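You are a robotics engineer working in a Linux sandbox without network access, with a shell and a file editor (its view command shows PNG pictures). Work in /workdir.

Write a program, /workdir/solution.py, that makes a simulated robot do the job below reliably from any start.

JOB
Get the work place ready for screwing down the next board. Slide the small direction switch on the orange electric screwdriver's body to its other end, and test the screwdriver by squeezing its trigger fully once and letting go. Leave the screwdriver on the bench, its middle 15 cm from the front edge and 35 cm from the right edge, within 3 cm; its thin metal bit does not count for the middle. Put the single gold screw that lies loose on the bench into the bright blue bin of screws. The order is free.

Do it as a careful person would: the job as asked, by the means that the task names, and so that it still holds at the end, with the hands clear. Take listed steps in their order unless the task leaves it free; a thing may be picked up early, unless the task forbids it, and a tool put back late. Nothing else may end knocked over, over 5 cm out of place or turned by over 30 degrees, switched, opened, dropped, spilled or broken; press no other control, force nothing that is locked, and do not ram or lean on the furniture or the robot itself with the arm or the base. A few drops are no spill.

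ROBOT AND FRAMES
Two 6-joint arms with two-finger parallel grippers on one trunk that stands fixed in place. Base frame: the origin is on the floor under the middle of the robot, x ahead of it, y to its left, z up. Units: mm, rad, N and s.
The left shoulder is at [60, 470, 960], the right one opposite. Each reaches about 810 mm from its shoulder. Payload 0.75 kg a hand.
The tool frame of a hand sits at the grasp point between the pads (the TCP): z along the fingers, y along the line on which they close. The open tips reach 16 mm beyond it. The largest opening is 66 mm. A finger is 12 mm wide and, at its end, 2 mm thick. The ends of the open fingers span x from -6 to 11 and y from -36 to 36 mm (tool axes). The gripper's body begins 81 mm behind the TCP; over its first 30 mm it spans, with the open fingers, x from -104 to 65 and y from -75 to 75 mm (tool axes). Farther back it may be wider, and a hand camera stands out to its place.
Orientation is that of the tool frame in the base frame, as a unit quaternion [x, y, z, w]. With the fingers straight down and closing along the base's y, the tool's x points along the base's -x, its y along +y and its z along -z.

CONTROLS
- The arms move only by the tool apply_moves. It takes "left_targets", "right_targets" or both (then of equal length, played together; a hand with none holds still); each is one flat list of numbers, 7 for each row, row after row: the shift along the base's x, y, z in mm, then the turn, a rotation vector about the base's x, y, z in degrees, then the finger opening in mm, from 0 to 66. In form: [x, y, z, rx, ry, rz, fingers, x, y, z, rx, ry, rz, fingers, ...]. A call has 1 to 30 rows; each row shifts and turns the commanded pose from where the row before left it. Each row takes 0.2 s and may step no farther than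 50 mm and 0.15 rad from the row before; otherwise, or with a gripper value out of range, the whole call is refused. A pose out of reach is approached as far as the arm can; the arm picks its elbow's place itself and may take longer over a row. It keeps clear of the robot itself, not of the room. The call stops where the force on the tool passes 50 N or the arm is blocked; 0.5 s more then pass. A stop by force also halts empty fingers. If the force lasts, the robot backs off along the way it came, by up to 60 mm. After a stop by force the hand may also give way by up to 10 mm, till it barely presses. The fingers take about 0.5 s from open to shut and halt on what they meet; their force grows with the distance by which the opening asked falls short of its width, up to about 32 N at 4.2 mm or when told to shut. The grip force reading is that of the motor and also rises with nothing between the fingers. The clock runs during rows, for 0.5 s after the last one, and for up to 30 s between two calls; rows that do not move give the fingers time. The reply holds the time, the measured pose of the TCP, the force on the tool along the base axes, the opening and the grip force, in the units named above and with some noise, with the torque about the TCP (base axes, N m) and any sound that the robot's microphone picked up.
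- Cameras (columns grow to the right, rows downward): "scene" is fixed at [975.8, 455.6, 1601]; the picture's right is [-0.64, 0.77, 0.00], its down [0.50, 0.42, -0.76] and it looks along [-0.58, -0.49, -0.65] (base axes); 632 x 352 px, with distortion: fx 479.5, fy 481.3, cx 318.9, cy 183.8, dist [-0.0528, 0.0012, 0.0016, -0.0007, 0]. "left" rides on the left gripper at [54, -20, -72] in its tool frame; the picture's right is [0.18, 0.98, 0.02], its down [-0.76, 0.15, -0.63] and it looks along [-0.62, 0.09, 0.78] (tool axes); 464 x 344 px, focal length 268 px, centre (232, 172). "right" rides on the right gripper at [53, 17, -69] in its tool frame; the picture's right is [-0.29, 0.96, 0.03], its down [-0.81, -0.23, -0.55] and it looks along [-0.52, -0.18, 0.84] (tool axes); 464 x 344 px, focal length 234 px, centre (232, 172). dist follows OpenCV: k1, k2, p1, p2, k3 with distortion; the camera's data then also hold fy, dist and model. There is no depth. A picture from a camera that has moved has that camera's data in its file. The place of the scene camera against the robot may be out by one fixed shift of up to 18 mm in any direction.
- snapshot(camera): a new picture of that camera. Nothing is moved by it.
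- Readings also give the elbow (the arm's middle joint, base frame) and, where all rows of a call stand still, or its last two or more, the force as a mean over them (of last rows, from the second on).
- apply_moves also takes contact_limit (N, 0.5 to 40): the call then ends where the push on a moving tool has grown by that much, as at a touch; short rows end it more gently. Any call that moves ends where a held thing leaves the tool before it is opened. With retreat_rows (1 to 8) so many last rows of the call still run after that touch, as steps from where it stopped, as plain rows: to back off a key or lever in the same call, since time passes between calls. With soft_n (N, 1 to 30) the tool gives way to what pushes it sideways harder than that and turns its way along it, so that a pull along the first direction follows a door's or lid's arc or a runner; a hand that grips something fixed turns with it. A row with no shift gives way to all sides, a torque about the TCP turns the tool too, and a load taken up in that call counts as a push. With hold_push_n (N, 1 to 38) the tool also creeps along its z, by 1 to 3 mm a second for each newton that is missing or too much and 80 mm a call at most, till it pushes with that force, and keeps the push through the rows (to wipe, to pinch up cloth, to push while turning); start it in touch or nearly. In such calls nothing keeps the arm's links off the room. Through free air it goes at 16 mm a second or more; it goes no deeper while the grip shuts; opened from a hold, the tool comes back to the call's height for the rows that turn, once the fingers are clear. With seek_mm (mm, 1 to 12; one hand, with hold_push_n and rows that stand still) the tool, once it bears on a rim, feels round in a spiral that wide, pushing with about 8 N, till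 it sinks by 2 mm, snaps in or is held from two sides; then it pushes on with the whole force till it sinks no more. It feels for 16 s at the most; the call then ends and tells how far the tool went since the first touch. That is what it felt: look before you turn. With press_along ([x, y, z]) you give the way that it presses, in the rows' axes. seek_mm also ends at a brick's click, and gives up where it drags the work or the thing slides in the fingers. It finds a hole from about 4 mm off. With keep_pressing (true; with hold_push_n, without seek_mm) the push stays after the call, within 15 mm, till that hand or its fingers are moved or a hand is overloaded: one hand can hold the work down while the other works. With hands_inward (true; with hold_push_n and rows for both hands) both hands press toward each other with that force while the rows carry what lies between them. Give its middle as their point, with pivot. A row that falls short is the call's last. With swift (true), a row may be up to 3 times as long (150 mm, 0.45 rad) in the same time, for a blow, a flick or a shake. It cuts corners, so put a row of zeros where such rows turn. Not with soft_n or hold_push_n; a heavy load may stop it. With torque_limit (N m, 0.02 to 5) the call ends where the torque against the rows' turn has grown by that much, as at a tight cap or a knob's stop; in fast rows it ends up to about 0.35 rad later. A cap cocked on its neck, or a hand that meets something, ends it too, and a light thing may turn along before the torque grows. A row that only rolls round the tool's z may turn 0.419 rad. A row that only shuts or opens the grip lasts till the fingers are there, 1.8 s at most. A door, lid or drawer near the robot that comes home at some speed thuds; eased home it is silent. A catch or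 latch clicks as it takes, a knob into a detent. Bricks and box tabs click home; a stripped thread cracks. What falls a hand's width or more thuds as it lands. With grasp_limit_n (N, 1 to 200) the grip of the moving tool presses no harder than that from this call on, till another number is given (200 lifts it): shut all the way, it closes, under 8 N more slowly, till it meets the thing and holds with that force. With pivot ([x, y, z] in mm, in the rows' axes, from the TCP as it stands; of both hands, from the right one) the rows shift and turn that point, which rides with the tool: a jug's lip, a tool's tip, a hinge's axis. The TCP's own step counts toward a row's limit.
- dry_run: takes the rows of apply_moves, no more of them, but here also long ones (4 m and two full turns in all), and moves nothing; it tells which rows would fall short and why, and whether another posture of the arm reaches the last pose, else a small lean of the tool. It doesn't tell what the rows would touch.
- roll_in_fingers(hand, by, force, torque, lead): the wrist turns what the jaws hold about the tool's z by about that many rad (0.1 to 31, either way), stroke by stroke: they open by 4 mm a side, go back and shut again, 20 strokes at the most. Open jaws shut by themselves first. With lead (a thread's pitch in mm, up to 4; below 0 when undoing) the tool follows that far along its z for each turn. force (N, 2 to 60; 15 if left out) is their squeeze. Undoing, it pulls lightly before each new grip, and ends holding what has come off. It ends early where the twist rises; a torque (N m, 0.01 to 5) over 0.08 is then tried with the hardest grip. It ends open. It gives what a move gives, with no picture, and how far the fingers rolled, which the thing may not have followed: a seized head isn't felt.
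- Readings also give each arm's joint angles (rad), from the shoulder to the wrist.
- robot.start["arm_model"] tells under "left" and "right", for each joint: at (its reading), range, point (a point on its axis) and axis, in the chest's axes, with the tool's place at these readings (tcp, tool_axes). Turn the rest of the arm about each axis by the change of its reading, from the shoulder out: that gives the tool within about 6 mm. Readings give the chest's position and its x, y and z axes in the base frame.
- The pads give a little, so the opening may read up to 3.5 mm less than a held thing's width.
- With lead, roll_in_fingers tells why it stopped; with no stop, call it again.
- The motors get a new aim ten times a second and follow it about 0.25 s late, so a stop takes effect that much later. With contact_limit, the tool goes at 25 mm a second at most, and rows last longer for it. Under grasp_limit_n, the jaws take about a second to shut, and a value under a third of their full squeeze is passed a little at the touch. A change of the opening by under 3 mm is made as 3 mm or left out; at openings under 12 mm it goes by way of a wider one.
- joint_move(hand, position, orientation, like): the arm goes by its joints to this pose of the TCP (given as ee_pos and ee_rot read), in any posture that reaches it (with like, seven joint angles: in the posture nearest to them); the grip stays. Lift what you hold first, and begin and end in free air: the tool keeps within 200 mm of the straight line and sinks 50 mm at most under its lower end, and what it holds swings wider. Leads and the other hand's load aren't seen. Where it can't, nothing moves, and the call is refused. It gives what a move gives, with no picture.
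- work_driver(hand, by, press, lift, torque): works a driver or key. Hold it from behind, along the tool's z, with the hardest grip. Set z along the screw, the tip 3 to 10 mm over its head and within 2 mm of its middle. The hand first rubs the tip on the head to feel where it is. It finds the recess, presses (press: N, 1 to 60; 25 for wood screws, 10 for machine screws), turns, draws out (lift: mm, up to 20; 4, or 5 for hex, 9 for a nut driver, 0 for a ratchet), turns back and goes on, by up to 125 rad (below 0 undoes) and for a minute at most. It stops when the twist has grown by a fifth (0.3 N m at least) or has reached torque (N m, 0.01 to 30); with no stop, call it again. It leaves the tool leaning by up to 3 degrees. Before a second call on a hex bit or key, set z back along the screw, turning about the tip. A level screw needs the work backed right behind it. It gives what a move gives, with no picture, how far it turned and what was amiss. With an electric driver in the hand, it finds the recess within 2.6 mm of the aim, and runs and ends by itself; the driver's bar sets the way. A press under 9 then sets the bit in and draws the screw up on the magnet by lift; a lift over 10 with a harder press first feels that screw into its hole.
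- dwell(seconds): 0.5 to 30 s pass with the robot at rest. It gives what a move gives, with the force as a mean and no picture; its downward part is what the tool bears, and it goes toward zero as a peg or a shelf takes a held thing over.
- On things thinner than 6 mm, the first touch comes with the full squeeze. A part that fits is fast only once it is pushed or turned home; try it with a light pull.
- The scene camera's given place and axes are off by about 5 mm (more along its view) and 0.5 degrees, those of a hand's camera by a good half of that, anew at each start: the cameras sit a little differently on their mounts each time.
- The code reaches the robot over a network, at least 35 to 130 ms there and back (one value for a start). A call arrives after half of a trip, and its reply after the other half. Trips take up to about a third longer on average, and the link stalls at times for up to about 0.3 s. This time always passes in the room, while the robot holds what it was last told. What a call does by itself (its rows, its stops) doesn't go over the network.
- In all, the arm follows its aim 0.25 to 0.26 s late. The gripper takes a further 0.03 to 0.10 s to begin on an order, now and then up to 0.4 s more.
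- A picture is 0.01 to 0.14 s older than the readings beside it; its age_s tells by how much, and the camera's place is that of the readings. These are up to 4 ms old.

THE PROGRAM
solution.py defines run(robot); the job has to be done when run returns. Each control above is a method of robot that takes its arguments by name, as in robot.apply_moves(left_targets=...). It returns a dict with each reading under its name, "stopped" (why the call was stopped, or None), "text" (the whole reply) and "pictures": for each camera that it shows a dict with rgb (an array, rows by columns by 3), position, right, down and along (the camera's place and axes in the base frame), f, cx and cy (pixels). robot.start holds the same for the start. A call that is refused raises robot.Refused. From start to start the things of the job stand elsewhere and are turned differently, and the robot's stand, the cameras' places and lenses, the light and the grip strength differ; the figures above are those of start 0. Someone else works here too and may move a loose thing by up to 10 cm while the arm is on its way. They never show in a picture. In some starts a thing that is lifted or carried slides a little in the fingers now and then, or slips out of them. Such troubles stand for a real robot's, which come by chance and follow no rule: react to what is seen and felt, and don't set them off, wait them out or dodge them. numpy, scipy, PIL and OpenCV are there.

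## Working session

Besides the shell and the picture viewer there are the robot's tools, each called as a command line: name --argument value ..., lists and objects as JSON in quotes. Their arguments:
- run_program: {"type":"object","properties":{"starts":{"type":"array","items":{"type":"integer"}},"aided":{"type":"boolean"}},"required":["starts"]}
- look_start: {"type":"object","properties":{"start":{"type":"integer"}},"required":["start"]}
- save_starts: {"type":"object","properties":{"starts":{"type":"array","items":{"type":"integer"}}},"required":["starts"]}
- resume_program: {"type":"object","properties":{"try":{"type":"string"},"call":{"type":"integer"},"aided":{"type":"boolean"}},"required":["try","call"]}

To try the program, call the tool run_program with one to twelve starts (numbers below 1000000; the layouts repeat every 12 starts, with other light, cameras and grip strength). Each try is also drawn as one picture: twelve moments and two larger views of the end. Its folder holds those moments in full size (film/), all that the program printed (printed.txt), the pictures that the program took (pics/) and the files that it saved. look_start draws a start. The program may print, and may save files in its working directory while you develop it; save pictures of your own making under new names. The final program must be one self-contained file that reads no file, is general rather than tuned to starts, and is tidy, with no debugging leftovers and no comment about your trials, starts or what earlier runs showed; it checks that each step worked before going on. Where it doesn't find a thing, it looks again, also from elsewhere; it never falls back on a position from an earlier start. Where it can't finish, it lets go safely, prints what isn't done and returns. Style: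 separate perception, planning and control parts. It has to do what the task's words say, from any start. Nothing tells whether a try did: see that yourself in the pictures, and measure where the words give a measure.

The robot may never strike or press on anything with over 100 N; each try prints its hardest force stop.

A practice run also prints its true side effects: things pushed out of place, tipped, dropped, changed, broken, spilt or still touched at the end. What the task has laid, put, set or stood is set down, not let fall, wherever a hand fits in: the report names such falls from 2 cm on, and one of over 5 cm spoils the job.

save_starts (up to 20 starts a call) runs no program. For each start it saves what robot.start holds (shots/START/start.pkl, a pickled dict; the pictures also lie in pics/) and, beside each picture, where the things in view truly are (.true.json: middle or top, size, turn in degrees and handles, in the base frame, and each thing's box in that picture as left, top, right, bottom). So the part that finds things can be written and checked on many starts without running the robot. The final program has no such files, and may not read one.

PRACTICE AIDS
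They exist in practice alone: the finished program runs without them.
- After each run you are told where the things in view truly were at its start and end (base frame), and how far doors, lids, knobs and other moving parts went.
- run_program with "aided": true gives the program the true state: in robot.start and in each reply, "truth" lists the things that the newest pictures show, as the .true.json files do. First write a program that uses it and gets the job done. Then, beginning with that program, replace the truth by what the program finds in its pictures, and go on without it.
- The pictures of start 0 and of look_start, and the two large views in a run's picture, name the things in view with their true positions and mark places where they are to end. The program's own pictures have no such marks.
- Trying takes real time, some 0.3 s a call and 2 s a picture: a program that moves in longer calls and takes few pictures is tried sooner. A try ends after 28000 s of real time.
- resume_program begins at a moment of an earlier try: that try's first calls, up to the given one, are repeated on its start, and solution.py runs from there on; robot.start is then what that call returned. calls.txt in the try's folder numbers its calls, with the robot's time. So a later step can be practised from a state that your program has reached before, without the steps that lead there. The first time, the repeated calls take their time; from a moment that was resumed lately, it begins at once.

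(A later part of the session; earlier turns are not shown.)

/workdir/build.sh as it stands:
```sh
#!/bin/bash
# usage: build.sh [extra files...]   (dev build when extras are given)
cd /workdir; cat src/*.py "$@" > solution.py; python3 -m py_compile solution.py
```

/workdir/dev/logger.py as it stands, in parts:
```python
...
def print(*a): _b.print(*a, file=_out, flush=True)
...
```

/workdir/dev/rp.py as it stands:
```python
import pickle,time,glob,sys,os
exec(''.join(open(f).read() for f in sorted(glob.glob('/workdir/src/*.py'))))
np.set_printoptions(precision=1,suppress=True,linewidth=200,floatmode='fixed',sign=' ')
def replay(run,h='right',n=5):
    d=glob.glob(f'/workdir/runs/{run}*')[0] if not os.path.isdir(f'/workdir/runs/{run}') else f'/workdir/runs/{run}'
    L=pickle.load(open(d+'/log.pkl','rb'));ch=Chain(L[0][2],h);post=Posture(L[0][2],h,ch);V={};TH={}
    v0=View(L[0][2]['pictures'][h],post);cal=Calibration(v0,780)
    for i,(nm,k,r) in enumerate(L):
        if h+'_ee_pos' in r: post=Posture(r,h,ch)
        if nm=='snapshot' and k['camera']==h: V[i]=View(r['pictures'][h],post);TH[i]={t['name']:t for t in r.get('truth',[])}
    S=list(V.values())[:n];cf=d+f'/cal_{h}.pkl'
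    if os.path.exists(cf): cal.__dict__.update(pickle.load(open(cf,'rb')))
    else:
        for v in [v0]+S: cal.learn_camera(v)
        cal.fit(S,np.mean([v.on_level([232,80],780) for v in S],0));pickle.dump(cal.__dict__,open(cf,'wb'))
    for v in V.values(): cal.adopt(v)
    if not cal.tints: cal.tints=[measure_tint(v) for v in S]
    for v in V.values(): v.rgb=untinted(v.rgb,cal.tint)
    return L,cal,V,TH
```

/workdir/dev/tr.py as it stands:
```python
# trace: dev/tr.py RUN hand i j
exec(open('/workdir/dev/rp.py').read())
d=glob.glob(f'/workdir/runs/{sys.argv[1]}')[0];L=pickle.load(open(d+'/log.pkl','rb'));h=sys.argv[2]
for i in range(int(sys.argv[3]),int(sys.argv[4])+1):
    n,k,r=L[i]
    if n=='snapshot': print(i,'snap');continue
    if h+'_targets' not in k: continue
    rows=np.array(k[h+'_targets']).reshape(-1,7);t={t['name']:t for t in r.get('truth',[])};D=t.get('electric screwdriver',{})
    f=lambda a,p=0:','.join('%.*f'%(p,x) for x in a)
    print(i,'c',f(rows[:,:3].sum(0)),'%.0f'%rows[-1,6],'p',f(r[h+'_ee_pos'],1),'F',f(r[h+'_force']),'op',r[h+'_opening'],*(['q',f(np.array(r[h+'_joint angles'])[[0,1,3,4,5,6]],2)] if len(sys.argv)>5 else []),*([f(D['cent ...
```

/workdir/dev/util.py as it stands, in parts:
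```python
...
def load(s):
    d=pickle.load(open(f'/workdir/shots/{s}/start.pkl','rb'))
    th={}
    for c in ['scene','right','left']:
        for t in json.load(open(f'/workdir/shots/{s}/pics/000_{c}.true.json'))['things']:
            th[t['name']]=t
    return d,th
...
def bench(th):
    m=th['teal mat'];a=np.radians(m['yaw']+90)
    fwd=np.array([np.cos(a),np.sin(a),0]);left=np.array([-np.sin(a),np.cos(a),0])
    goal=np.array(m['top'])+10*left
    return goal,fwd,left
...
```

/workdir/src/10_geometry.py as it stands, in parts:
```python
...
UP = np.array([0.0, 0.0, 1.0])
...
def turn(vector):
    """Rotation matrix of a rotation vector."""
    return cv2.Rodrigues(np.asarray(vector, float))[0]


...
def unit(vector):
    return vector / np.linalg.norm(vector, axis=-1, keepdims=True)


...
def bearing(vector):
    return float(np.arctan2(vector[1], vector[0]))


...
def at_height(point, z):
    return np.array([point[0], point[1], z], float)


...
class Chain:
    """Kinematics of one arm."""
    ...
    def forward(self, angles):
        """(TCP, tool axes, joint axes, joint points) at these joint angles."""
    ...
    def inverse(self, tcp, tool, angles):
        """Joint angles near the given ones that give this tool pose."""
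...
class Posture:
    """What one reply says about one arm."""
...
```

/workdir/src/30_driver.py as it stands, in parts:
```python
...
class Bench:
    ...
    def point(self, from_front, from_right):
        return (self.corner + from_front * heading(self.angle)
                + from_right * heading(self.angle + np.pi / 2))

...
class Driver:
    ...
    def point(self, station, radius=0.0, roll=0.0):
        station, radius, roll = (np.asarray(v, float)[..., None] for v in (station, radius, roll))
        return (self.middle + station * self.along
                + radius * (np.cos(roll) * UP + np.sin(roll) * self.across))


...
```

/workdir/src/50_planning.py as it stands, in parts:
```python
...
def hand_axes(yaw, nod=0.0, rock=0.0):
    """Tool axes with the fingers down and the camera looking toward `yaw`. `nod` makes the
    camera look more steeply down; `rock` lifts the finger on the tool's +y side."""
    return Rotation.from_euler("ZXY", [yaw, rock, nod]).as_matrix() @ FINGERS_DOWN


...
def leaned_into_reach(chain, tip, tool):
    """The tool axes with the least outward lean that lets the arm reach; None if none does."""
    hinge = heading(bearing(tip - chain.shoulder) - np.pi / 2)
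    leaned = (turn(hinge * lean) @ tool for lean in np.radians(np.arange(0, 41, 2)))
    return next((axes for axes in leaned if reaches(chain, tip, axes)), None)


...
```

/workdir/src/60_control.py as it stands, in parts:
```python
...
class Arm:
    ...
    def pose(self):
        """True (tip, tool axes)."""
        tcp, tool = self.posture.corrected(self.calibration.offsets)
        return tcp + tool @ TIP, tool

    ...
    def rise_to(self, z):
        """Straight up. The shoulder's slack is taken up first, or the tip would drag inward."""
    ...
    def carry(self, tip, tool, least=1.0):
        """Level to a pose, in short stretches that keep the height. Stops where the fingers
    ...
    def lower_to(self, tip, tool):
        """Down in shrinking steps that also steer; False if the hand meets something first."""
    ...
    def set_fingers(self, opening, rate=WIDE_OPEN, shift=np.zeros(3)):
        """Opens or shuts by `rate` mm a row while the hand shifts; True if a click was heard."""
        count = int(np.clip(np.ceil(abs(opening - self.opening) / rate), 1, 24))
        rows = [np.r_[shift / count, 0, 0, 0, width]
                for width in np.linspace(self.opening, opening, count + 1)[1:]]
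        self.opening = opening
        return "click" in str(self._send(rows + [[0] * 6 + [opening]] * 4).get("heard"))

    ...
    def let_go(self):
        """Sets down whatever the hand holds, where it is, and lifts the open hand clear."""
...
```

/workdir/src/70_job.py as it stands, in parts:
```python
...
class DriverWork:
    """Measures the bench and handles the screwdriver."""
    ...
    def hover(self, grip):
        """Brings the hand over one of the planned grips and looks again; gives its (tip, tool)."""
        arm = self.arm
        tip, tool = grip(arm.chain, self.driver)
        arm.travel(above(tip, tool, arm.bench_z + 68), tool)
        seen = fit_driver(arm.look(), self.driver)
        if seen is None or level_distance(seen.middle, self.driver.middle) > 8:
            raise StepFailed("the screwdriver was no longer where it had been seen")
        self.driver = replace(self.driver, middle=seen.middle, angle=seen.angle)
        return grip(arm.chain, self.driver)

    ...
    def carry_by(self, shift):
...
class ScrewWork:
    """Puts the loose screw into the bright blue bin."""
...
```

```bash
cd /workdir && cat > dev/disturb.py <<'E'
# ---- development: displace things while the program's belief stays stale
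_PLAN = {  # bin yaw: (hover no, driver place, screw place, screw turn, bin belief shift)
 -55: (1, (255, 280), (160, 720), 60, (0, 0)),
 74: (1, (285, 250), (150, 660), 90, (-60, 70)),
 -33: (1, (245, 235), (150, 700), 30, (0, 0)),
 127: (1, (75, 220), (15, 720), -45, (50, -80)),
 -104: (1, (199, 547), (63, 745), 0, (30, 0)),
 -92: (1, (166, 138), (63, 615), 80, (-90, 0)),
 40: (2, (55, 350), (100, 680), 45, (0, 40)),
 -142: (3, (245, 330), (63, 745), -30, (0, 0)),
 -75: (2, (165, 375), (70, 725), 20, (12, 12)),
 -59: (3, (150, 390), (110, 780), 70, (0, 0)),
 -91: (1, (195, 410), (130, 640), -60, (70, 70)),
 -72: (2, (230, 290), (25, 790), 90, (0, -100)),
}
def _plan():
    y = [t for l in LOG.log for t in l[2].get('truth', []) if t['name'] == 'bright blue parts bin'][0]['yaw']
    return _PLAN[min(_PLAN, key=lambda k: abs(k - y))]
_hover = DriverWork.hover; _n = [0, 0]
def _hover2(s, grip):
    _n[0] += 1
    if _n[0] == _plan()[0]:
        old, op = s.driver, s.arm.opening; print('DISTURB driver', len(LOG.log))
        s.arm.set_fingers(66)
        try: s.carry_by(at_height(s.bench.point(*_plan()[1]) - s.driver.middle, 0))
        except StepFailed: pass
        s.arm.let_go(); s.arm.set_fingers(op); s.driver = old; print('END', len(LOG.log))
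    return _hover(s, grip)
DriverWork.hover = _hover2
_pick = ScrewWork.pick_up
def _pick2(s, screw):
    _n[1] += 1
    if _n[1] == 1:
        print('DISTURB screw', len(LOG.log)); a = s.arm
        _pick(s, screw); tool = turn(UP * np.radians(_plan()[3])) @ a.pose[1]
        p = at_height(s.bench.point(*_plan()[2]), a.bench_z); tool = leaned_into_reach(a.chain, p, hand_axes(bearing(tool[:, 1]) - np.pi / 2))
        a.rise_to(a.bench_z + 60); a.carry(p + 60 * UP, tool); a.lower_to(p + UP, tool); a.set_fingers(14); a.let_go()
        print('END', len(LOG.log))
    _pick(s, screw)
    if _n[1] < 50: s.box = replace(s.box, foot=s.box.foot + [*_plan()[4], 0]); _n[1] = 50
ScrewWork.pick_up = _pick2
E
./build.sh dev/logger.py dev/disturb.py
python3 - <<'E'
import pickle,glob,numpy as np,os
for d in sorted(glob.glob('/workdir/runs/01[34]*')):
    L=pickle.load(open(d+'/log.pkl','rb'));T={};o=[]
    for l in L:
        T.update({t['name']:t for t in l[2].get('truth',[])})
        if l[0]=='apply_moves' and l[1].get('left_targets',[1])[-1]==0:
            e=np.array(T['thin stray screw']['centre'])-T['bright blue parts bin']['centre']
            if e[2]+23>45:o.append('%d@%d'%(e[2]+23,np.hypot(*e[:2])))
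    print(d[-2:],*o)
E
```

```text
40 60@145 72@147 78@126 75@99 73@74 74@50 72@26 73@2 72@3 71@2 69@2 63@4 57@3 52@3 46@3
41 66@218 74@223 79@203 76@175 75@148 76@124 75@99 76@75 76@51 75@26 74@2 70@1 68@0 62@0 57@2 51@0
42 69@218 78@218 81@196 78@169 77@148 79@123 76@98 78@73 77@49 77@24 77@2 76@2 74@2 69@1 63@1 57@1 50@2
43 61@88 72@92 78@73 74@46 74@22 73@0 71@2 71@2 66@0 60@0 55@0 48@1
44 64@107 78@110 77@89 76@68 77@45 76@22 77@1 74@1 74@1 71@1 64@2 59@1 54@1 47@2
45 62@146 73@141 93@117 75@101 77@80 75@60 76@41 75@21 75@1 72@2 66@2 60@2 52@4 50@5
46 53@197 74@199 78@179 74@150 74@125 73@102 74@76 74@53 73@25 72@2 70@2 69@3 68@3 65@2 58@3 52@2 47@2
47 66@166 74@166 79@144 76@119 74@96 75@70 74@49 75@23 73@2 69@2 68@1 67@2 60@4 55@2 50@4
48 63@198 77@199 75@177 76@149 73@125 74@100 73@75 73@50 76@25 74@1 71@0 69@1 69@2 61@4 57@2 52@2 47@1
49 60@174 77@175 74@152 73@124 76@102 79@76 81@51 73@27 74@4 70@5 65@4 60@4 55@3 49@3
50 60@229 78@228 79@209 78@183 77@160 77@136 78@117 78@93 78@71 82@46 81@24 75@1 74@1 68@2 63@3 57@3 50@4 46@3
51 61@224 73@222 75@198 81@172 85@148 73@124 72@99 73@72 73@49 73@25 72@2 62@1 59@0 53@0 49@1 47@1
52 63@144 71@147 77@126 74@98 74@74 74@50 73@25 73@2 73@1 71@2 69@3 63@2 58@2 52@2 47@3
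53 67@222 78@223 78@200 78@174 76@148 76@123 78@99 76@74 77@49 77@25 76@1 74@1 71@2 66@0 60@1 54@1 48@1
54 69@218 80@197 75@168 75@147 77@120 74@97 77@73 75@49 75@24 75@0 75@2 72@3 66@3 62@4 55@3 49@1
55 63@88 72@91 77@75 73@44 72@23 73@1 71@2 69@2 65@2 59@2 53@1 48@2
56 57@105 69@110 73@92 70@65 70@44 69@22 69@2 68@1 68@1 63@2 57@2 51@1 46@2
57 62@138 74@136 89@116 73@98 73@76 72@59 73@39 73@21 74@4 71@3 63@2 59@1 52@1
```

run_program --starts '[60,63,69,61,68,71,65,67]' --aided true

```text
start 60: the program ran to its end; ended at 368 s after 298 calls; force stops 1, the hardest at 50 N; side effects: none; picture: runs/015_start60/film.png
truly, at the start (base frame, mm): screwdriver trigger middle [585.0, -261.0, 804.0], turned to -0.0 degrees (shut 0.0, open 6.0); electric screwdriver middle [560.0, -306.0, 804.0], turned -93.0 degrees; teal mat top [542.0, -291.0, 782.0], turned -93.0 degrees; bright blue parts bin middle [474.0, 282.0, 805.0], turned -55.0 degrees; screwdriver bit middle [566.0, -164.0, 804.0], turned to -0.0 degrees (shut 0.0, open 360.0); torque ring middle [563.0, -205.0, 804.0], turned to -0.0 degrees (shut -60.0, open 60.0)
truly, at the end (base frame, mm): screwdriver trigger middle [566.0, -237.0, 804.0], turned to -0.0 degrees (shut 0.0, open 6.0); electric screwdriver middle [541.0, -282.0, 804.0], turned -94.0 degrees; teal mat top [542.0, -291.0, 782.0], turned -93.0 degrees; bright blue parts bin middle [474.0, 282.0, 805.0], turned -55.0 degrees; torque ring middle [544.0, -181.0, 804.0], turned to -0.0 degrees (shut -60.0, open 60.0); screwdriver bit middle [547.0, -140.0, 804.0], turned to -10584.7 degrees (shut 0.0, open 360.0)
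truly, parts that move: screwdriver trigger turns from 0 (shut) to 6 (open) degrees: -0 at the start, -0 to 6 on the way, -0 at the end; screwdriver bit turns from 0 (shut) to 360 (open) degrees: -0 at the start, -10584.7 to -0 on the way, -10584.7 at the end; torque ring turns from -60 (shut) to 60 (open) degrees: -0 at the start, -0 to -0 on the way, -0 at the end; direction switch slides from 0 (shut) to 9 (open) mm: 0 at the start, 0 to 9 on the way, 9 at the end; air screwdriver bit turns from 0 (shut) to 360 (open) degrees: 0 at the start, 0 to 0 on the way, 0 at the end

start 63: the program ran to its end; ended at 622 s after 474 calls; force stops 5, the hardest at 50 N; side effects: none; picture: runs/015_start63/film.png
truly, at the start (base frame, mm): screwdriver trigger middle [607.0, -270.0, 796.0], turned to -0.0 degrees (shut 0.0, open 6.0); electric screwdriver middle [589.0, -318.0, 796.0], turned -86.0 degrees; teal mat top [547.0, -245.0, 774.0], turned -86.0 degrees; bright blue parts bin middle [590.0, 284.0, 797.0], turned 74.0 degrees; torque ring middle [578.0, -218.0, 796.0], turned to -0.0 degrees (shut -60.0, open 60.0); screwdriver bit middle [575.0, -176.0, 796.0], turned to -0.0 degrees (shut 0.0, open 360.0)
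truly, at the end (base frame, mm): screwdriver trigger middle [561.0, -187.0, 796.0], turned to -0.0 degrees (shut 0.0, open 6.0); electric screwdriver middle [544.0, -236.0, 796.0], turned -84.0 degrees; teal mat top [547.0, -245.0, 774.0], turned -86.0 degrees; bright blue parts bin middle [590.0, 284.0, 797.0], turned 74.0 degrees; torque ring middle [530.0, -136.0, 796.0], turned to -0.0 degrees (shut -60.0, open 60.0); screwdriver bit middle [526.0, -95.0, 796.0], turned to -11099.4 degrees (shut 0.0, open 360.0)
truly, parts that move: screwdriver trigger turns from 0 (shut) to 6 (open) degrees: -0 at the start, -0 to 6 on the way, -0 at the end; torque ring turns from -60 (shut) to 60 (open) degrees: -0 at the start, -0 to -0 on the way, -0 at the end; screwdriver bit turns from 0 (shut) to 360 (open) degrees: -0 at the start, -11099.4 to -0 on the way, -11099.4 at the end; direction switch slides from 0 (shut) to 9 (open) mm: 0 at the start, 0 to 9 on the way, 9 at the end; air screwdriver bit turns from 0 (shut) to 360 (open) degrees: 0 at the start, 0 to 0 on the way, 0 at the end; air screwdriver lever turns from 0 (shut) to 6 (open) degrees: -0 at the start, -0 to -0 on the way, -0 at the end

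start 69: the program ran to its end; ended at 373 s after 290 calls; force stops 0; side effects: none; picture: runs/015_start69/film.png
truly, at the start (base frame, mm): direction switch middle [440.0, -389.0, 817.0], slid to 0.0 (shut 0.0, open 9.0); screwdriver trigger middle [466.0, -347.0, 792.0], turned to -0.0 degrees (shut 0.0, open 6.0); electric screwdriver middle [443.0, -394.0, 792.0], turned -91.0 degrees; teal mat top [393.0, -307.0, 770.0], turned -91.0 degrees; bright blue parts bin middle [456.0, 68.0, 793.0], turned -33.0 degrees; torque ring middle [442.0, -292.0, 792.0], turned to 0.0 degrees (shut -60.0, open 60.0); screwdriver bit middle [443.0, -251.0, 792.0], turned to -0.0 degrees (shut 0.0, open 360.0)
truly, at the end (base frame, mm): direction switch middle [393.0, -300.0, 817.0], slid to 9.0 (shut 0.0, open 9.0); screwdriver trigger middle [418.0, -248.0, 792.0], turned to -0.0 degrees (shut 0.0, open 6.0); electric screwdriver middle [396.0, -295.0, 792.0], turned -90.0 degrees; teal mat top [393.0, -307.0, 770.0], turned -91.0 degrees; thin stray screw middle [449.0, 73.0, 791.0], turned -125.0 degrees; bright blue parts bin middle [454.0, 74.0, 793.0], turned -43.0 degrees; torque ring middle [393.0, -194.0, 792.0], turned to -0.0 degrees (shut -60.0, open 60.0); screwdriver bit middle [393.0, -153.0, 792.0], turned to -15582.0 degrees (shut 0.0, open 360.0); screwdriver cord middle [691.0, -569.0, 776.0]
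truly, parts that move: direction switch slides from 0 (shut) to 9 (open) mm: 0 at the start, 0 to 9 on the way, 9 at the end; screwdriver trigger turns from 0 (shut) to 6 (open) degrees: -0 at the start, -0 to 6 on the way, -0 at the end; torque ring turns from -60 (shut) to 60 (open) degrees: 0 at the start, 0 to 0 on the way, -0 at the end; screwdriver bit turns from 0 (shut) to 360 (open) degrees: -0 at the start, -15582 to -0 on the way, -15582 at the end; air screwdriver bit turns from 0 (shut) to 360 (open) degrees: 0 at the start, 0 to 0 on the way, 0 at the end; air screwdriver lever turns from 0 (shut) to 6 (open) degrees: -0 at the start, -0 to -0 on the way, -0 at the end

start 61: the program ran to its end; ended at 430 s after 319 calls; force stops 0; side effects: none; picture: runs/015_start61/film.png
truly, at the start (base frame, mm): direction switch middle [368.0, -399.0, 824.0], slid to 0.0 (shut 0.0, open 9.0); screwdriver trigger middle [396.0, -358.0, 800.0], turned to -0.0 degrees (shut 0.0, open 6.0); electric screwdriver middle [371.0, -403.0, 800.0], turned -94.0 degrees; bright blue parts bin middle [440.0, 155.0, 801.0], turned 127.0 degrees; torque ring middle [374.0, -302.0, 800.0], turned to -0.0 degrees (shut -60.0, open 60.0); screwdriver bit middle [377.0, -261.0, 800.0], turned to -0.0 degrees (shut 0.0, open 360.0); dark blue parts bin middle [670.0, 643.0, 798.0], turned -95.0 degrees; screwdriver cord middle [646.0, -596.0, 780.0]
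truly, at the end (base frame, mm): direction switch middle [357.0, -312.0, 824.0], slid to 9.0 (shut 0.0, open 9.0); screwdriver trigger middle [384.0, -260.0, 800.0], turned to -0.0 degrees (shut 0.0, open 6.0); electric screwdriver middle [361.0, -307.0, 800.0], turned -92.0 degrees; teal mat top [358.0, -318.0, 778.0], turned -94.0 degrees; bright blue parts bin middle [440.0, 155.0, 801.0], turned 127.0 degrees; torque ring middle [361.0, -206.0, 800.0], turned to 0.0 degrees (shut -60.0, open 60.0); screwdriver bit middle [362.0, -164.0, 800.0], turned to -13017.0 degrees (shut 0.0, open 360.0); screwdriver cord middle [632.0, -573.0, 784.0]; power board middle [694.0, 260.0, 818.0], turned -91.0 degrees
truly, parts that move: direction switch slides from 0 (shut) to 9 (open) mm: 0 at the start, 0 to 9 on the way, 9 at the end; screwdriver trigger turns from 0 (shut) to 6 (open) degrees: -0 at the start, -0 to 6 on the way, -0 at the end; torque ring turns from -60 (shut) to 60 (open) degrees: -0 at the start, -0 to -0 on the way, 0 at the end; screwdriver bit turns from 0 (shut) to 360 (open) degrees: -0 at the start, -13017 to -0 on the way, -13017 at the end; air screwdriver bit turns from 0 (shut) to 360 (open) degrees: 0 at the start, 0 to 0 on the way, 0 at the end; air screwdriver lever turns from 0 (shut) to 6 (open) degrees: -0 at the start, -0 to -0 on the way, -0 at the end

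start 68: the program ran to its end; ended at 464 s after 361 calls; force stops 2, the hardest at 50 N; side effects: long screw does not stay where it was left; picture: runs/015_start68/film.png
truly, at the start (base frame, mm): direction switch middle [443.0, -149.0, 819.0], slid to 0.0 (shut 0.0, open 9.0); screwdriver trigger middle [467.0, -105.0, 795.0], turned to -0.0 degrees (shut 0.0, open 6.0); electric screwdriver middle [446.0, -153.0, 795.0], turned -88.0 degrees; teal mat top [400.0, -262.0, 773.0], turned -88.0 degrees; thin stray screw middle [301.0, 106.0, 775.0], turned -88.0 degrees; bright blue parts bin middle [299.0, 211.0, 796.0], turned -104.0 degrees; screwdriver bit middle [438.0, -10.0, 795.0], turned to -0.0 degrees (shut 0.0, open 360.0); torque ring middle [440.0, -52.0, 795.0], turned to -0.0 degrees (shut -60.0, open 60.0); air screwdriver bit middle [692.0, 119.0, 781.0], turned to 0.0 degrees (shut 0.0, open 360.0)
truly, at the end (base frame, mm): direction switch middle [397.0, -255.0, 819.0], slid to 9.0 (shut 0.0, open 9.0); screwdriver trigger middle [419.0, -201.0, 795.0], turned to -0.0 degrees (shut 0.0, open 6.0); electric screwdriver middle [400.0, -249.0, 795.0], turned -87.0 degrees; teal mat top [400.0, -262.0, 773.0], turned -88.0 degrees; thin stray screw middle [298.0, 229.0, 794.0], turned -16.0 degrees; bright blue parts bin middle [299.0, 225.0, 796.0], turned -103.0 degrees; torque ring middle [391.0, -149.0, 795.0], turned to -0.0 degrees (shut -60.0, open 60.0); screwdriver bit middle [389.0, -107.0, 795.0], turned to -13349.0 degrees (shut 0.0, open 360.0); power board middle [678.0, 346.0, 812.0], turned -85.0 degrees; screwdriver cord middle [700.0, -482.0, 778.0]; aluminium chassis plate middle [698.0,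 323.0, 820.0], turned -85.0 degrees
truly, parts that move: direction switch slides from 0 (shut) to 9 (open) mm: 0 at the start, 0 to 9 on the way, 9 at the end; screwdriver trigger turns from 0 (shut) to 6 (open) degrees: -0 at the start, -0 to 6 on the way, -0 at the end; screwdriver bit turns from 0 (shut) to 360 (open) degrees: -0 at the start, -13349 to -0 on the way, -13349 at the end; torque ring turns from -60 (shut) to 60 (open) degrees: -0 at the start, -0 to -0 on the way, -0 at the end; air screwdriver bit turns from 0 (shut) to 360 (open) degrees: 0 at the start, 0 to 0 on the way, 0 at the end; air screwdriver lever turns from 0 (shut) to 6 (open) degrees: -0 at the start, -0 to -0 on the way, -0 at the end

start 71: the program ran to its end; ended at 378 s after 291 calls; force stops 0; side effects: none; picture: runs/015_start71/film.png
truly, at the start (base frame, mm): direction switch middle [460.0, -301.0, 826.0], slid to 0.0 (shut 0.0, open 9.0); screwdriver trigger middle [482.0, -257.0, 802.0], turned to -0.0 degrees (shut 0.0, open 6.0); electric screwdriver middle [463.0, -305.0, 802.0], turned -86.0 degrees; teal mat top [439.0, -205.0, 780.0], turned -86.0 degrees; bright blue parts bin middle [383.0, 318.0, 803.0], turned -92.0 degrees; torque ring middle [454.0, -204.0, 802.0], turned to 0.0 degrees (shut -60.0, open 60.0); screwdriver bit middle [451.0, -163.0, 802.0], turned to -0.0 degrees (shut 0.0, open 360.0)
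truly, at the end (base frame, mm): screwdriver trigger middle [456.0, -145.0, 802.0], turned to -0.0 degrees (shut 0.0, open 6.0); electric screwdriver middle [438.0, -194.0, 802.0], turned -85.0 degrees; teal mat top [439.0, -205.0, 780.0], turned -86.0 degrees; thin stray screw middle [382.0, 322.0, 801.0], turned 109.0 degrees; bright blue parts bin middle [383.0, 318.0, 803.0], turned -92.0 degrees; torque ring middle [426.0, -94.0, 802.0], turned to -0.0 degrees (shut -60.0, open 60.0); power board middle [699.0, 410.0, 820.0], turned -83.0 degrees; screwdriver bit middle [423.0, -53.0, 802.0], turned to -10136.5 degrees (shut 0.0, open 360.0)
truly, parts that move: direction switch slides from 0 (shut) to 9 (open) mm: 0 at the start, 0 to 9 on the way, 9 at the end; screwdriver trigger turns from 0 (shut) to 6 (open) degrees: -0 at the start, -0 to 6 on the way, -0 at the end; torque ring turns from -60 (shut) to 60 (open) degrees: 0 at the start, 0 to 0 on the way, -0 at the end; screwdriver bit turns from 0 (shut) to 360 (open) degrees: -0 at the start, -10136.5 to -0 on the way, -10136.5 at the end; air screwdriver bit turns from 0 (shut) to 360 (open) degrees: 0 at the start, 0 to 0 on the way, 0 at the end; air screwdriver lever turns from 0 (shut) to 6 (open) degrees: -0 at the start, -0 to -0 on the way, -0 at the end

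start 65: the program ran to its end; ended at 423 s after 330 calls; force stops 0; side effects: none; picture: runs/015_start65/film.png
truly, at the start (base frame, mm): screwdriver trigger middle [492.0, -274.0, 795.0], turned to -0.0 degrees (shut 0.0, open 6.0); electric screwdriver middle [474.0, -323.0, 795.0], turned -85.0 degrees; teal mat top [421.0, -266.0, 773.0], turned -85.0 degrees; thin stray screw middle [302.0, 96.0, 775.0], turned -85.0 degrees; bright blue parts bin middle [297.0, 316.0, 796.0], turned 40.0 degrees; screwdriver bit middle [458.0, -181.0, 795.0], turned to -0.0 degrees (shut 0.0, open 360.0); torque ring middle [462.0, -222.0, 795.0], turned to 0.0 degrees (shut -60.0, open 60.0)
truly, at the end (base frame, mm): direction switch middle [420.0, -260.0, 819.0], slid to 9.0 (shut 0.0, open 9.0); screwdriver trigger middle [439.0, -205.0, 795.0], turned to -0.0 degrees (shut 0.0, open 6.0); electric screwdriver middle [423.0, -255.0, 795.0], turned -83.0 degrees; teal mat top [421.0, -266.0, 773.0], turned -85.0 degrees; bright blue parts bin middle [297.0, 316.0, 796.0], turned 40.0 degrees; torque ring middle [407.0, -155.0, 795.0], turned to 0.0 degrees (shut -60.0, open 60.0); power board middle [665.0, 356.0, 813.0], turned -82.0 degrees; screwdriver bit middle [402.0, -114.0, 795.0], turned to -11937.8 degrees (shut 0.0, open 360.0); aluminium chassis plate middle [687.0, 335.0, 821.0], turned -82.0 degrees
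truly, parts that move: screwdriver trigger turns from 0 (shut) to 6 (open) degrees: -0 at the start, -0 to 6 on the way, -0 at the end; screwdriver bit turns from 0 (shut) to 360 (open) degrees: -0 at the start, -11937.8 to -0 on the way, -11937.8 at the end; torque ring turns from -60 (shut) to 60 (open) degrees: 0 at the start, 0 to 0 on the way, 0 at the end; direction switch slides from 0 (shut) to 9 (open) mm: 0 at the start, 0 to 9 on the way, 9 at the end; air screwdriver bit turns from 0 (shut) to 360 (open) degrees: 0 at the start, 0 to 0 on the way, 0 at the end

start 67: the program ran to its end; ended at 451 s after 337 calls; force stops 0; side effects: none; picture: runs/015_start67/film.png
truly, at the start (base frame, mm): direction switch middle [429.0, -135.0, 828.0], slid to 0.0 (shut 0.0, open 9.0); screwdriver trigger middle [452.0, -91.0, 804.0], turned to -0.0 degrees (shut 0.0, open 6.0); electric screwdriver middle [432.0, -139.0, 804.0], turned -87.0 degrees; teal mat top [387.0, -236.0, 782.0], turned -87.0 degrees; thin stray screw middle [282.0, 131.0, 784.0], turned -87.0 degrees; bright blue parts bin middle [309.0, 215.0, 805.0], turned -142.0 degrees; screwdriver bit middle [422.0, 3.0, 804.0], turned to -0.0 degrees (shut 0.0, open 360.0); torque ring middle [424.0, -39.0, 804.0], turned to -0.0 degrees (shut -60.0, open 60.0)
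truly, at the end (base frame, mm): direction switch middle [384.0, -234.0, 828.0], slid to 9.0 (shut 0.0, open 9.0); screwdriver trigger middle [405.0, -180.0, 804.0], turned to -0.0 degrees (shut 0.0, open 6.0); electric screwdriver middle [387.0, -228.0, 804.0], turned -85.0 degrees; teal mat top [387.0, -236.0, 782.0], turned -87.0 degrees; thin stray screw middle [327.0, 231.0, 804.0], turned 44.0 degrees; bright blue parts bin middle [326.0, 229.0, 805.0], turned -142.0 degrees; torque ring middle [375.0, -128.0, 804.0], turned to -0.0 degrees (shut -60.0, open 60.0); power board middle [654.0, 377.0, 821.0], turned -84.0 degrees; screwdriver bit middle [372.0, -87.0, 804.0], turned to -12344.6 degrees (shut 0.0, open 360.0); screwdriver cord middle [697.0, -444.0, 787.0]; aluminium chassis plate middle [676.0, 355.0, 829.0], turned -84.0 degrees
truly, parts that move: direction switch slides from 0 (shut) to 9 (open) mm: 0 at the start, 0 to 9 on the way, 9 at the end; screwdriver trigger turns from 0 (shut) to 6 (open) degrees: -0 at the start, -0 to 6 on the way, -0 at the end; screwdriver bit turns from 0 (shut) to 360 (open) degrees: -0 at the start, -12344.6 to -0 on the way, -12344.6 at the end; torque ring turns from -60 (shut) to 60 (open) degrees: -0 at the start, -0 to -0 on the way, -0 at the end; air screwdriver bit turns from 0 (shut) to 360 (open) degrees: 0 at the start, 0 to 0 on the way, 0 at the end
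```

```bash
cd /workdir && sed -i 's/\[:9\]/[:int(sys.argv[2]) if len(sys.argv)>2 else 9]/; s/l\[:150\]/l[:110]/' dev/ev.py && python3 dev/ev.py 015 22 | sed 's/was no longer where it had been seen/gone/'
```

```text
015_start60 calls 299 Fmax 40 drv -1,-1 dz +0,+0 screw [-6, 1, 22] trig 39.6 clicks 2 DONE
     DISTURB driver 18
     STOP 38 stopped in row 4 (right hand): the held thing left the tool; the commanded pose is now the measured on
     trouble 38 the screwdriver slipped in the fingers
     END 43
     trouble 49 the screwdriver gone
     STOP 74 stopped in row 2 (right hand): the force on the tool passed its limit at 50 N (the readings are from a
     DISTURB screw 172
     END 217
     trouble 226 the screw gone
015_start61 calls 320 Fmax 31 drv +2,+1 dz +0,+1 screw [-3, 1, 23] trig 39.6 clicks 2 DONE
     DISTURB driver 24
     END 57
     trouble 62 the screwdriver gone
     DISTURB screw 183
     END 231
     trouble 240 the screw gone
015_start63 calls 475 Fmax 47 drv -2,-1 dz -4,+1 screw [-59, -216, 2] trig 39.1 clicks 2 
     DISTURB driver 18
     END 52
     trouble 57 the screwdriver gone
     STOP 87 stopped in row 2 (right hand): the force on the tool passed its limit at 50 N (the readings are from a
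     STOP 90 stopped in row 5 (right hand): the force on the tool passed its limit at 50 N (the readings are from a
     trouble 90 the right hand met something on its way
     STOP 125 stopped in row 2 (right hand): the force on the tool passed its limit at 50 N (the readings are from 
     STOP 128 stopped in row 4 (right hand): the force on the tool passed its limit at 50 N (the readings are from 
     trouble 128 the right hand met something on its way
     STOP 163 stopped in row 2 (right hand): the force on the tool passed its limit at 50 N (the readings are from 
     DISTURB screw 269
     END 314
     trouble 325 the screw gone
     trouble 368 no loose screw is to be seen on the bench
     trouble 400 no loose screw is to be seen on the bench
     trouble 434 no loose screw is to be seen on the bench
     trouble 470 no loose screw is to be seen on the bench
     Not done: putting the screw into the bin (no loose screw is to be seen on the bench).
015_start65 calls 331 Fmax 30 drv +3,+1 dz -4,-3 screw [-4, -2, 20] trig 39.2 clicks 2 DONE
     DISTURB driver 57
     END 90
     trouble 95 the screwdriver gone
     DISTURB screw 174
     END 214
     trouble 224 the screw gone
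015_start67 calls 338 Fmax 32 drv +0,-2 dz -3,-1 screw [1, 2, 22] trig 39.4 clicks 2 DONE
     fit 15 False [ 0.   0.1  0.   1.5  3.6  0.6 -0.2  0.  -0.1] 778.3021702072741 6
     DISTURB driver 109
     END 142
     trouble 148 the screwdriver gone
     DISTURB screw 191
     END 235
     trouble 244 the screw gone
015_start68 calls 362 Fmax 48 drv +0,+3 dz +1,-4 screw [-1, 4, 21] trig 39.4 clicks 2 DONE
     DISTURB driver 18
     END 48
     trouble 54 the screwdriver gone
     STOP 83 stopped in row 2 (right hand): the force on the tool passed its limit at 50 N (the readings are from a
     trouble 83 the right hand met something on its way
     STOP 118 stopped in row 2 (right hand): the force on the tool passed its limit at 50 N (the readings are from 
     trouble 118 the right hand met something on its way
     DISTURB screw 246
     END 285
     trouble 294 the screw gone
015_start69 calls 291 Fmax 30 drv +3,+2 dz +3,-0 screw [-5, -1, 21] trig 39.7 clicks 2 DONE
     DISTURB driver 18
     END 49
     trouble 55 the screwdriver gone
     DISTURB screw 176
     END 218
     trouble 228 the screw gone
015_start71 calls 292 Fmax 26 drv -0,+1 dz +1,+2 screw [-1, 4, 21] trig 39.0 clicks 2 DONE
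     DISTURB driver 18
     trouble 37 the screwdriver slipped in the fingers
     END 47
     DISTURB screw 159
     END 203
     trouble 213 the screw gone
```

```bash
cd /workdir && python3 - <<'E'
import pickle,glob,numpy as np,collections
names=collections.Counter()
for d in sorted(glob.glob('/workdir/runs/015*'))+['/workdir/runs/011_start2']:
    L=pickle.load(open(d+'/log.pkl','rb'));last=None;o=[]
    for i,l in enumerate(L):
        for t in l[2].get('truth',[]):
            names[t['name']]+=1
            if t['name']=='bright blue parts bin':
                c=(*t['centre'],t['yaw'])
                if c!=last: o.append('%d:%s'%(i,','.join('%d'%x for x in c)))
                last=c
    print(d[-11:],*o)
print(dict(names))
L=pickle.load(open('/workdir/runs/015_start68/log.pkl','rb'))
last=None
for i,l in enumerate(L):
    ts=[t for t in l[2].get('truth',[]) if 'long' in t['name']]
    c=[(t['centre'],t['yaw']) for t in ts]
    if ts and c!=last: print(i,c,ts[0]['size']);last=c
E
```

```text
015_start60 0:474,282,805,-55
015_start61 0:440,155,801,127
015_start63 0:590,284,797,74
015_start65 0:297,316,796,40
015_start67 0:309,215,805,-142 229:310,215,805,-142 230:312,217,805,-142 231:322,224,805,-142 232:326,228,805,-141 233:326,229,805,-142
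015_start68 0:299,211,796,-104 278:299,212,796,-104 279:299,213,796,-104 280:300,219,796,-103 282:299,225,796,-103
015_start69 0:456,68,793,-33 212:455,68,793,-34 213:453,69,793,-38 214:453,70,793,-39 215:454,74,793,-43
015_start71 0:383,318,803,-92
/011_start2 0:538,333,806,-75
{'screwdriver trigger': 2978, 'electric screwdriver': 2978, 'teal mat': 2378, 'bright blue parts bin': 2978, 'screwdriver bit': 2939, 'torque ring': 2952, 'direction switch': 2896, 'screwdriver cord': 1749, 'wired front panel': 563, 'air screwdriver bit': 1074, 'power board': 1553, 'thin stray screw': 1791, 'aluminium chassis plate': 1122, 'sensor lead': 392, 'air screwdriver': 337, 'sensor connector': 34, 'dark blue parts bin': 21, 'coiled air hose': 38, 'small panel lug': 415, 'thermistor wire': 92, 'air screwdriver lever': 213, 'choke lead': 224, 'board screw': 49, 'dark green screw box': 18, 'short ring lug': 13, 'black screw box': 5, 'brown screw box': 5, 'hand screwdriver': 5, 'terminal screw': 9, 'white screw pot': 3, 'black panel lead': 37}
```

```bash
cd /workdir; grep -rl "long screw" --include=*.json --include=*.txt . 2>/dev/null | head; ls runs/015_start68 runs/015_start68/film | head -40; cat runs/015_start68/printed.txt | head; python3 - <<'E'
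import json,glob,collections
n=collections.Counter()
for f in glob.glob('/workdir/shots/*/pics/*.true.json')+glob.glob('/workdir/runs/*/*/*.true.json'):
    for t in json.load(open(f))['things']: n[t['name']]+=1
print(sorted(n))
E
```

```text
runs/015_start68:
cal_left.pkl
cal_right.pkl
calls.txt
film
film.png
log.pkl
o.txt
pics
printed.txt
solution.py

runs/015_start68/film:
00_0s.png
01_25s.png
02_46s.png
03_70s.png
04_95s.png
05_123s.png
06_163s.png
07_201s.png
08_253s.png
09_315s.png
10_389s.png
11_464s.png
['bright blue parts bin', 'dark blue parts bin', 'direction switch', 'electric screwdriver', 'power board', 'screwdriver bit', 'screwdriver trigger', 'teal mat', 'thin stray screw', 'torque ring']
```

```bash
cd /workdir && python3 dev/tr.py 015_start68 right 76 84 q; python3 dev/tr.py 015_start63 right 83 91 q; python3 dev/tr.py 015_start60 right 71 77 q
```

```text
76 c 0,0,0 36 p 439.6,-61.1,799.5 F 6,6,6 op 43.9 q 0.82,0.92,0.97,0.01,1.25,2.33 442,-53,795 0.0
77 c 3,3,17 36 p 439.5,-61.1,799.6 F 18,18,-1 op 43.9 q 0.82,0.92,0.98,0.01,1.25,2.33 442,-53,795 0.0
78 c 0,0,15 36 p 437.0,-64.6,800.5 F -0,0,-11 op 43.9 q 0.82,0.92,0.97,0.01,1.28,2.33 440,-56,795 -0.0
79 c 3,4,14 36 p 439.1,-62.1,807.8 F -0,-1,-15 op 43.9 q 0.82,0.92,0.95,0.01,1.30,2.33 442,-54,803 -0.0
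80 c 0,1,7 36 p 438.4,-61.4,804.7 F 28,31,-16 op 43.9 q 0.81,0.92,0.96,0.02,1.28,2.32 442,-53,800 -0.0
81 c 1,0,10 36 p 438.8,-63.0,804.6 F 29,30,-21 op 43.9 q 0.81,0.92,0.96,0.02,1.29,2.32 442,-55,799 -0.0
82 c 1,2,10 36 p 438.9,-63.4,804.6 F 20,20,-25 op 43.9 q 0.81,0.92,0.96,0.02,1.29,2.33 442,-55,799 -0.0
83 c -5,-24,10 36 p 436.5,-66.4,801.8 F -18,-18,-4 op 43.9 q 0.81,0.91,0.98,0.02,1.28,2.33 440,-58,797 -0.0
84 c 0,0,-6 36 p 436.5,-66.7,799.7 F -10,-11,2 op 43.9 q 0.81,0.92,0.98,0.02,1.28,2.33 439,-58,795 -0.0
83 c 4,1,18 36 p 654.8,-344.0,802.1 F -2,-1,-2 op 44.4 q 0.19,1.01,0.80,0.06,1.18,1.68 658,-334,796 0.0
84 c -0,0,15 36 p 652.4,-344.7,804.7 F -16,-3,-12 op 44.4 q 0.19,1.01,0.79,0.06,1.20,1.68 656,-335,798 -0.0
85 c 2,1,12 36 p 653.5,-344.2,810.2 F 19,4,-11 op 44.4 q 0.19,1.01,0.77,0.07,1.22,1.68 657,-334,804 0.0
86 c 1,0,7 36 p 654.9,-343.8,809.8 F 45,8,-13 op 44.4 q 0.19,1.01,0.78,0.07,1.21,1.68 658,-334,803 0.0
87 c -1,-0,7 36 p 652.1,-345.1,804.9 F -10,-2,-4 op 44.4 q 0.19,1.01,0.79,0.06,1.21,1.68 656,-335,798 -0.0
88 c 2,1,12 36 p 650.9,-344.7,805.8 F -8,-2,-8 op 44.4 q 0.19,1.01,0.79,0.06,1.22,1.68 654,-335,799 -0.0
89 c -18,16,11 36 p 632.3,-332.6,802.5 F 36,7,-12 op 44.4 q 0.22,0.95,0.91,0.06,1.18,1.71 636,-323,796 0.0
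90 c -17,21,14 36 p 615.4,-315.3,802.4 F -27,-6,-2 op 44.4 q 0.26,0.89,1.02,0.05,1.11,1.75 619,-305,796 0.0
91 c -1,-0,-6 36 p 615.8,-315.4,802.3 F -13,-2,4 op 44.4 q 0.26,0.89,1.02,0.05,1.11,1.74 619,-305,796 -0.0
71 c 4,1,13 36 p 573.9,-317.0,814.9 F 1,1,-17 op 43.8 q 0.31,0.83,1.09,-0.05,1.26,1.87 577,-311,810 0.0
72 c 2,0,9 36 p 574.4,-316.5,816.2 F 21,7,-17 op 43.8 q 0.31,0.83,1.09,-0.05,1.26,1.87 577,-310,811 0.0
73 c 1,-0,8 36 p 574.8,-316.6,816.2 F 32,11,-21 op 43.8 q 0.31,0.83,1.09,-0.05,1.25,1.86 578,-310,811 0.0
74 c 1,-0,8 36 p 575.7,-317.8,815.8 F 0,-1,-1 op 43.8 q 0.30,0.83,1.09,-0.05,1.25,1.87 579,-311,811 0.0
75 c -18,14,8 36 p 556.0,-308.1,809.4 F 24,7,-8 op 43.8 q 0.34,0.80,1.18,-0.06,1.22,1.90 559,-302,804 0.0
76 c -17,19,15 36 p 536.0,-287.3,814.7 F 25,10,-12 op 43.8 q 0.39,0.74,1.27,-0.05,1.18,1.93 539,-280,810 0.0
77 c 3,-2,-5 36 p 537.8,-286.9,811.1 F 20,9,-12 op 43.8 q 0.38,0.74,1.29,-0.05,1.14,1.93 541,-280,806 0.0
```

```bash
cd /workdir && cat > dev/tq.py <<'E'
# joint-level trace: dev/tq.py RUN hand i j
exec(open('/workdir/dev/rp.py').read())
d=glob.glob(f'/workdir/runs/{sys.argv[1]}')[0];L=pickle.load(open(d+'/log.pkl','rb'));h=sys.argv[2];ch=Chain(L[0][2],h)
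f=lambda a,p=0:','.join('%.*f'%(p,x) for x in a)
prev=None
for i in range(int(sys.argv[3])-2,int(sys.argv[4])+1):
    n,k,r=L[i]
    if h+'_targets' not in k: continue
    P=Posture(r,h,ch)
    if prev is not None and i>=int(sys.argv[3]):
        rows=np.array(k[h+'_targets']).reshape(-1,7);t,R=ch.forward(prev.angles)[:2]
        for w in rows: t=t+w[:3];R=turn(np.radians(w[3:6]))@R
        dq=ch.inverse(t,R,prev.angles)-prev.angles
        tq=(np.cross(P.axes,P.tcp-P.points)/1000)@P.force+P.axes@np.array(r[h+'_wrist_torque'])
        print(i,'cmd',f(1000*dq),'got',f(1000*(P.angles-prev.angles)),'tq',f(tq,1),'z %.1f'%P.tcp[2],'F',f(P.force),'ext %.3f'%(np.linalg.norm(P.points[4]-ch.shoulder)/ch.span))
    prev=P
E
python3 dev/tq.py 015_start68 right 76 84; python3 dev/tq.py 015_start63 right 83 91;python3 dev/tq.py 015_start60 right 69 77
```

```text
76 cmd 0,0,0,0,0,0 got 0,2,0,-2,-2,-2 tq 0.2,-3.1,-2.1,0.0,-0.2,-0.0 z 799.5 F 2,3,5 ext 0.925
77 cmd -0,-30,0,0,-0,-0 got 0,0,2,0,0,0 tq -0.3,-2.8,-6.6,0.0,-4.5,0.0 z 799.6 F 18,18,-1 ext 0.925
78 cmd -0,-21,-11,0,32,-0 got 0,0,-4,-2,26,0 tq 0.0,5.8,2.8,0.1,-0.3,0.1 z 800.5 F -0,0,-11 ext 0.926
79 cmd 0,-22,-6,2,4,-1 got 0,0,-24,0,20,0 tq -0.1,8.2,4.2,-0.1,-0.2,-0.0 z 807.8 F -0,-1,-15 ext 0.930
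80 cmd -1,-21,17,4,-14,-1 got -4,0,10,11,-16,-5 tq 0.2,3.0,-7.0,0.0,-7.9,0.0 z 804.7 F 28,31,-16 ext 0.928
81 cmd 1,-22,8,-6,-0,4 got 0,0,0,-6,5,0 tq -0.4,5.5,-5.9,0.0,-8.0,0.0 z 804.6 F 29,30,-21 ext 0.928
82 cmd 2,-21,7,-2,-4,5 got 0,0,0,-1,0,8 tq -0.5,9.2,-1.4,-0.1,-6.0,0.0 z 804.6 F 20,20,-25 ext 0.928
83 cmd -24,-103,166,-0,-65,-25 got 0,-9,26,1,-12,-1 tq 0.5,6.2,8.5,0.0,4.8,0.0 z 801.8 F -18,-18,-4 ext 0.923
84 cmd -0,9,2,0,-12,-0 got -2,4,-1,0,0,-2 tq 0.2,1.6,4.2,0.0,3.3,-0.1 z 799.7 F -10,-11,2 ext 0.924
83 cmd -0,-30,0,0,-0,-0 got 0,0,2,0,-2,0 tq -0.1,1.9,1.4,-0.0,0.6,0.0 z 802.1 F -2,-1,-2 ext 0.954
84 cmd -0,-20,-11,2,33,-1 got 0,0,-11,0,28,0 tq 0.4,9.1,7.6,0.0,3.2,0.0 z 804.7 F -16,-3,-12 ext 0.956
85 cmd -0,-21,2,2,4,-0 got -2,0,-19,3,18,0 tq 0.1,4.0,-1.3,0.0,-3.2,0.0 z 810.2 F 19,4,-11 ext 0.959
86 cmd 1,-20,18,-3,-13,0 got 0,0,2,0,-9,0 tq -1.2,1.7,-7.1,-0.1,-8.2,0.1 z 809.8 F 45,8,-13 ext 0.958
87 cmd 1,-23,21,-3,-8,-0 got 2,0,16,-7,-5,3 tq 0.1,3.4,3.5,-0.2,1.8,0.0 z 804.9 F -10,-2,-4 ext 0.956
88 cmd 0,-21,1,4,2,-2 got 0,0,-4,4,10,0 tq -0.0,5.7,4.4,-0.2,1.6,0.0 z 805.8 F -8,-2,-8 ext 0.957
89 cmd 35,-89,136,-4,-51,36 got 26,-56,119,-4,-42,30 tq -0.8,1.4,-6.4,-0.1,-6.7,0.1 z 802.5 F 36,7,-12 ext 0.938
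90 cmd 43,-94,135,-5,-71,43 got 39,-57,115,-7,-62,42 tq 1.0,5.4,8.6,0.0,5.1,-0.0 z 802.4 F -27,-6,-2 ext 0.916
91 cmd 0,7,8,-0,-15,0 got 0,0,0,2,-2,-7 tq 1.2,0.2,3.0,0.3,2.8,-0.0 z 802.3 F -13,-2,4 ext 0.916
69 cmd 0,-30,0,-0,-0,0 got -2,0,0,0,0,-2 tq -0.3,1.8,-0.1,-0.1,-0.7,-0.0 z 809.0 F 5,1,-4 ext 0.897
70 cmd -0,-22,-11,0,33,0 got 2,0,-7,2,31,0 tq -0.1,7.1,4.7,0.1,0.6,0.0 z 810.9 F -5,-2,-13 ext 0.898
71 cmd -1,-21,-6,1,3,-2 got 0,1,-16,-2,11,0 tq 0.4,8.3,3.7,0.2,-0.8,0.0 z 814.9 F 1,1,-17 ext 0.902
72 cmd -0,-22,10,-1,-8,0 got 0,-3,0,3,0,0 tq 0.5,6.2,-1.6,-0.0,-4.1,-0.1 z 816.2 F 21,7,-17 ext 0.902
73 cmd -1,-19,9,-1,-6,-0 got -2,0,0,-1,-2,-2 tq 0.9,6.7,-4.2,0.4,-6.8,0.1 z 816.2 F 32,11,-21 ext 0.902
74 cmd -1,-19,8,-0,-3,1 got -2,0,2,0,-7,2 tq -0.6,0.8,0.5,-0.1,0.1,-0.0 z 815.8 F 0,-1,-1 ext 0.901
75 cmd 36,-65,96,1,-36,34 got 32,-35,91,-6,-33,38 tq -0.5,0.4,-5.8,-0.2,-4.9,0.1 z 809.4 F 24,7,-8 ext 0.881
76 cmd 43,-77,92,6,-46,33 got 49,-54,85,6,-40,28 tq 0.2,3.0,-4.9,-0.1,-5.0,-0.1 z 814.7 F 25,10,-12 ext 0.860
77 cmd -6,1,17,-0,-41,4 got -2,-4,19,0,-37,2 tq 0.7,3.2,-3.6,-0.0,-3.9,-0.1 z 811.1 F 20,9,-12 ext 0.855
```

```bash
cd /workdir && cat > dev/t11.py <<'E'
exec(open('/workdir/dev/rp.py').read())
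for d in sorted(sum([glob.glob('/workdir/runs/'+a+'*') for a in sys.argv[1:]],[])):
    L=pickle.load(open(d+'/log.pkl','rb'));o=[]
    for h in ('right','left'):
        ch=Chain(L[0][2],h);R=[]
        for n,k,r in L:
            if h+'_targets' not in k: continue
            P=Posture(r,h,ch);w=P.points[4]-ch.shoulder;e=np.linalg.norm(w)/ch.span
            R.append((e,abs(P.force@unit(w))*np.sqrt(1-e*e),P.force[2],np.linalg.norm(P.force)))
        R=np.array(R);o.append('e%.2f el%.0f z%.0f F%.0f'%(R[:,0].max(),np.percentile(R[:,1],99),R[:,2].min(),R[:,3].max()))
    print(d[-2:],*o,sep=' | ')
print(ch.span,ch.hand_length)
E
python3 dev/t11.py 013 014 015
```

```text
40 | e0.96 el12 z-14 F30 | e0.93 el11 z-9 F24
41 | e0.89 el12 z-17 F27 | e0.93 el11 z-10 F23
42 | e0.94 el14 z-18 F29 | e0.94 el12 z-11 F25
43 | e0.96 el13 z-16 F30 | e0.97 el12 z-11 F31
44 | e0.91 el12 z-16 F25 | e0.95 el11 z-10 F26
45 | e0.89 el12 z-16 F26 | e0.99 el15 z-9 F32
46 | e0.91 el12 z-15 F25 | e0.95 el13 z-12 F32
47 | e0.88 el12 z-16 F31 | e0.95 el12 z-10 F27
48 | e0.96 el13 z-14 F30 | e0.97 el12 z-12 F34
49 | e0.83 el12 z-17 F29 | e0.93 el11 z-10 F27
50 | e0.92 el12 z-15 F30 | e0.94 el12 z-10 F27
51 | e0.97 el13 z-16 F33 | e0.97 el11 z-10 F37
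52 | e0.96 el12 z-15 F31 | e0.97 el11 z-9 F30
53 | e0.95 el12 z-16 F26 | e0.95 el12 z-10 F29
54 | e0.95 el15 z-15 F31 | e0.96 el12 z-10 F30
55 | e0.93 el13 z-16 F26 | e0.97 el12 z-12 F31
56 | e0.92 el12 z-16 F25 | e0.94 el11 z-10 F25
57 | e0.92 el12 z-17 F26 | e0.99 el12 z-10 F34
60 | e0.97 el12 z-21 F40 | e0.98 el12 z-12 F36
61 | e0.90 el13 z-20 F26 | e0.96 el12 z-10 F31
63 | e1.00 el13 z-16 F47 | e0.97 el11 z-11 F34
65 | e0.90 el11 z-18 F30 | e0.92 el11 z-10 F22
67 | e0.94 el13 z-17 F29 | e0.96 el12 z-12 F32
68 | e0.98 el15 z-25 F48 | e0.94 el11 z-10 F25
69 | e0.91 el13 z-18 F26 | e0.99 el12 z-9 F30
71 | e0.88 el12 z-17 F26 | e0.95 el11 z-11 F25
605.8876423871027 215.81513956655053
```

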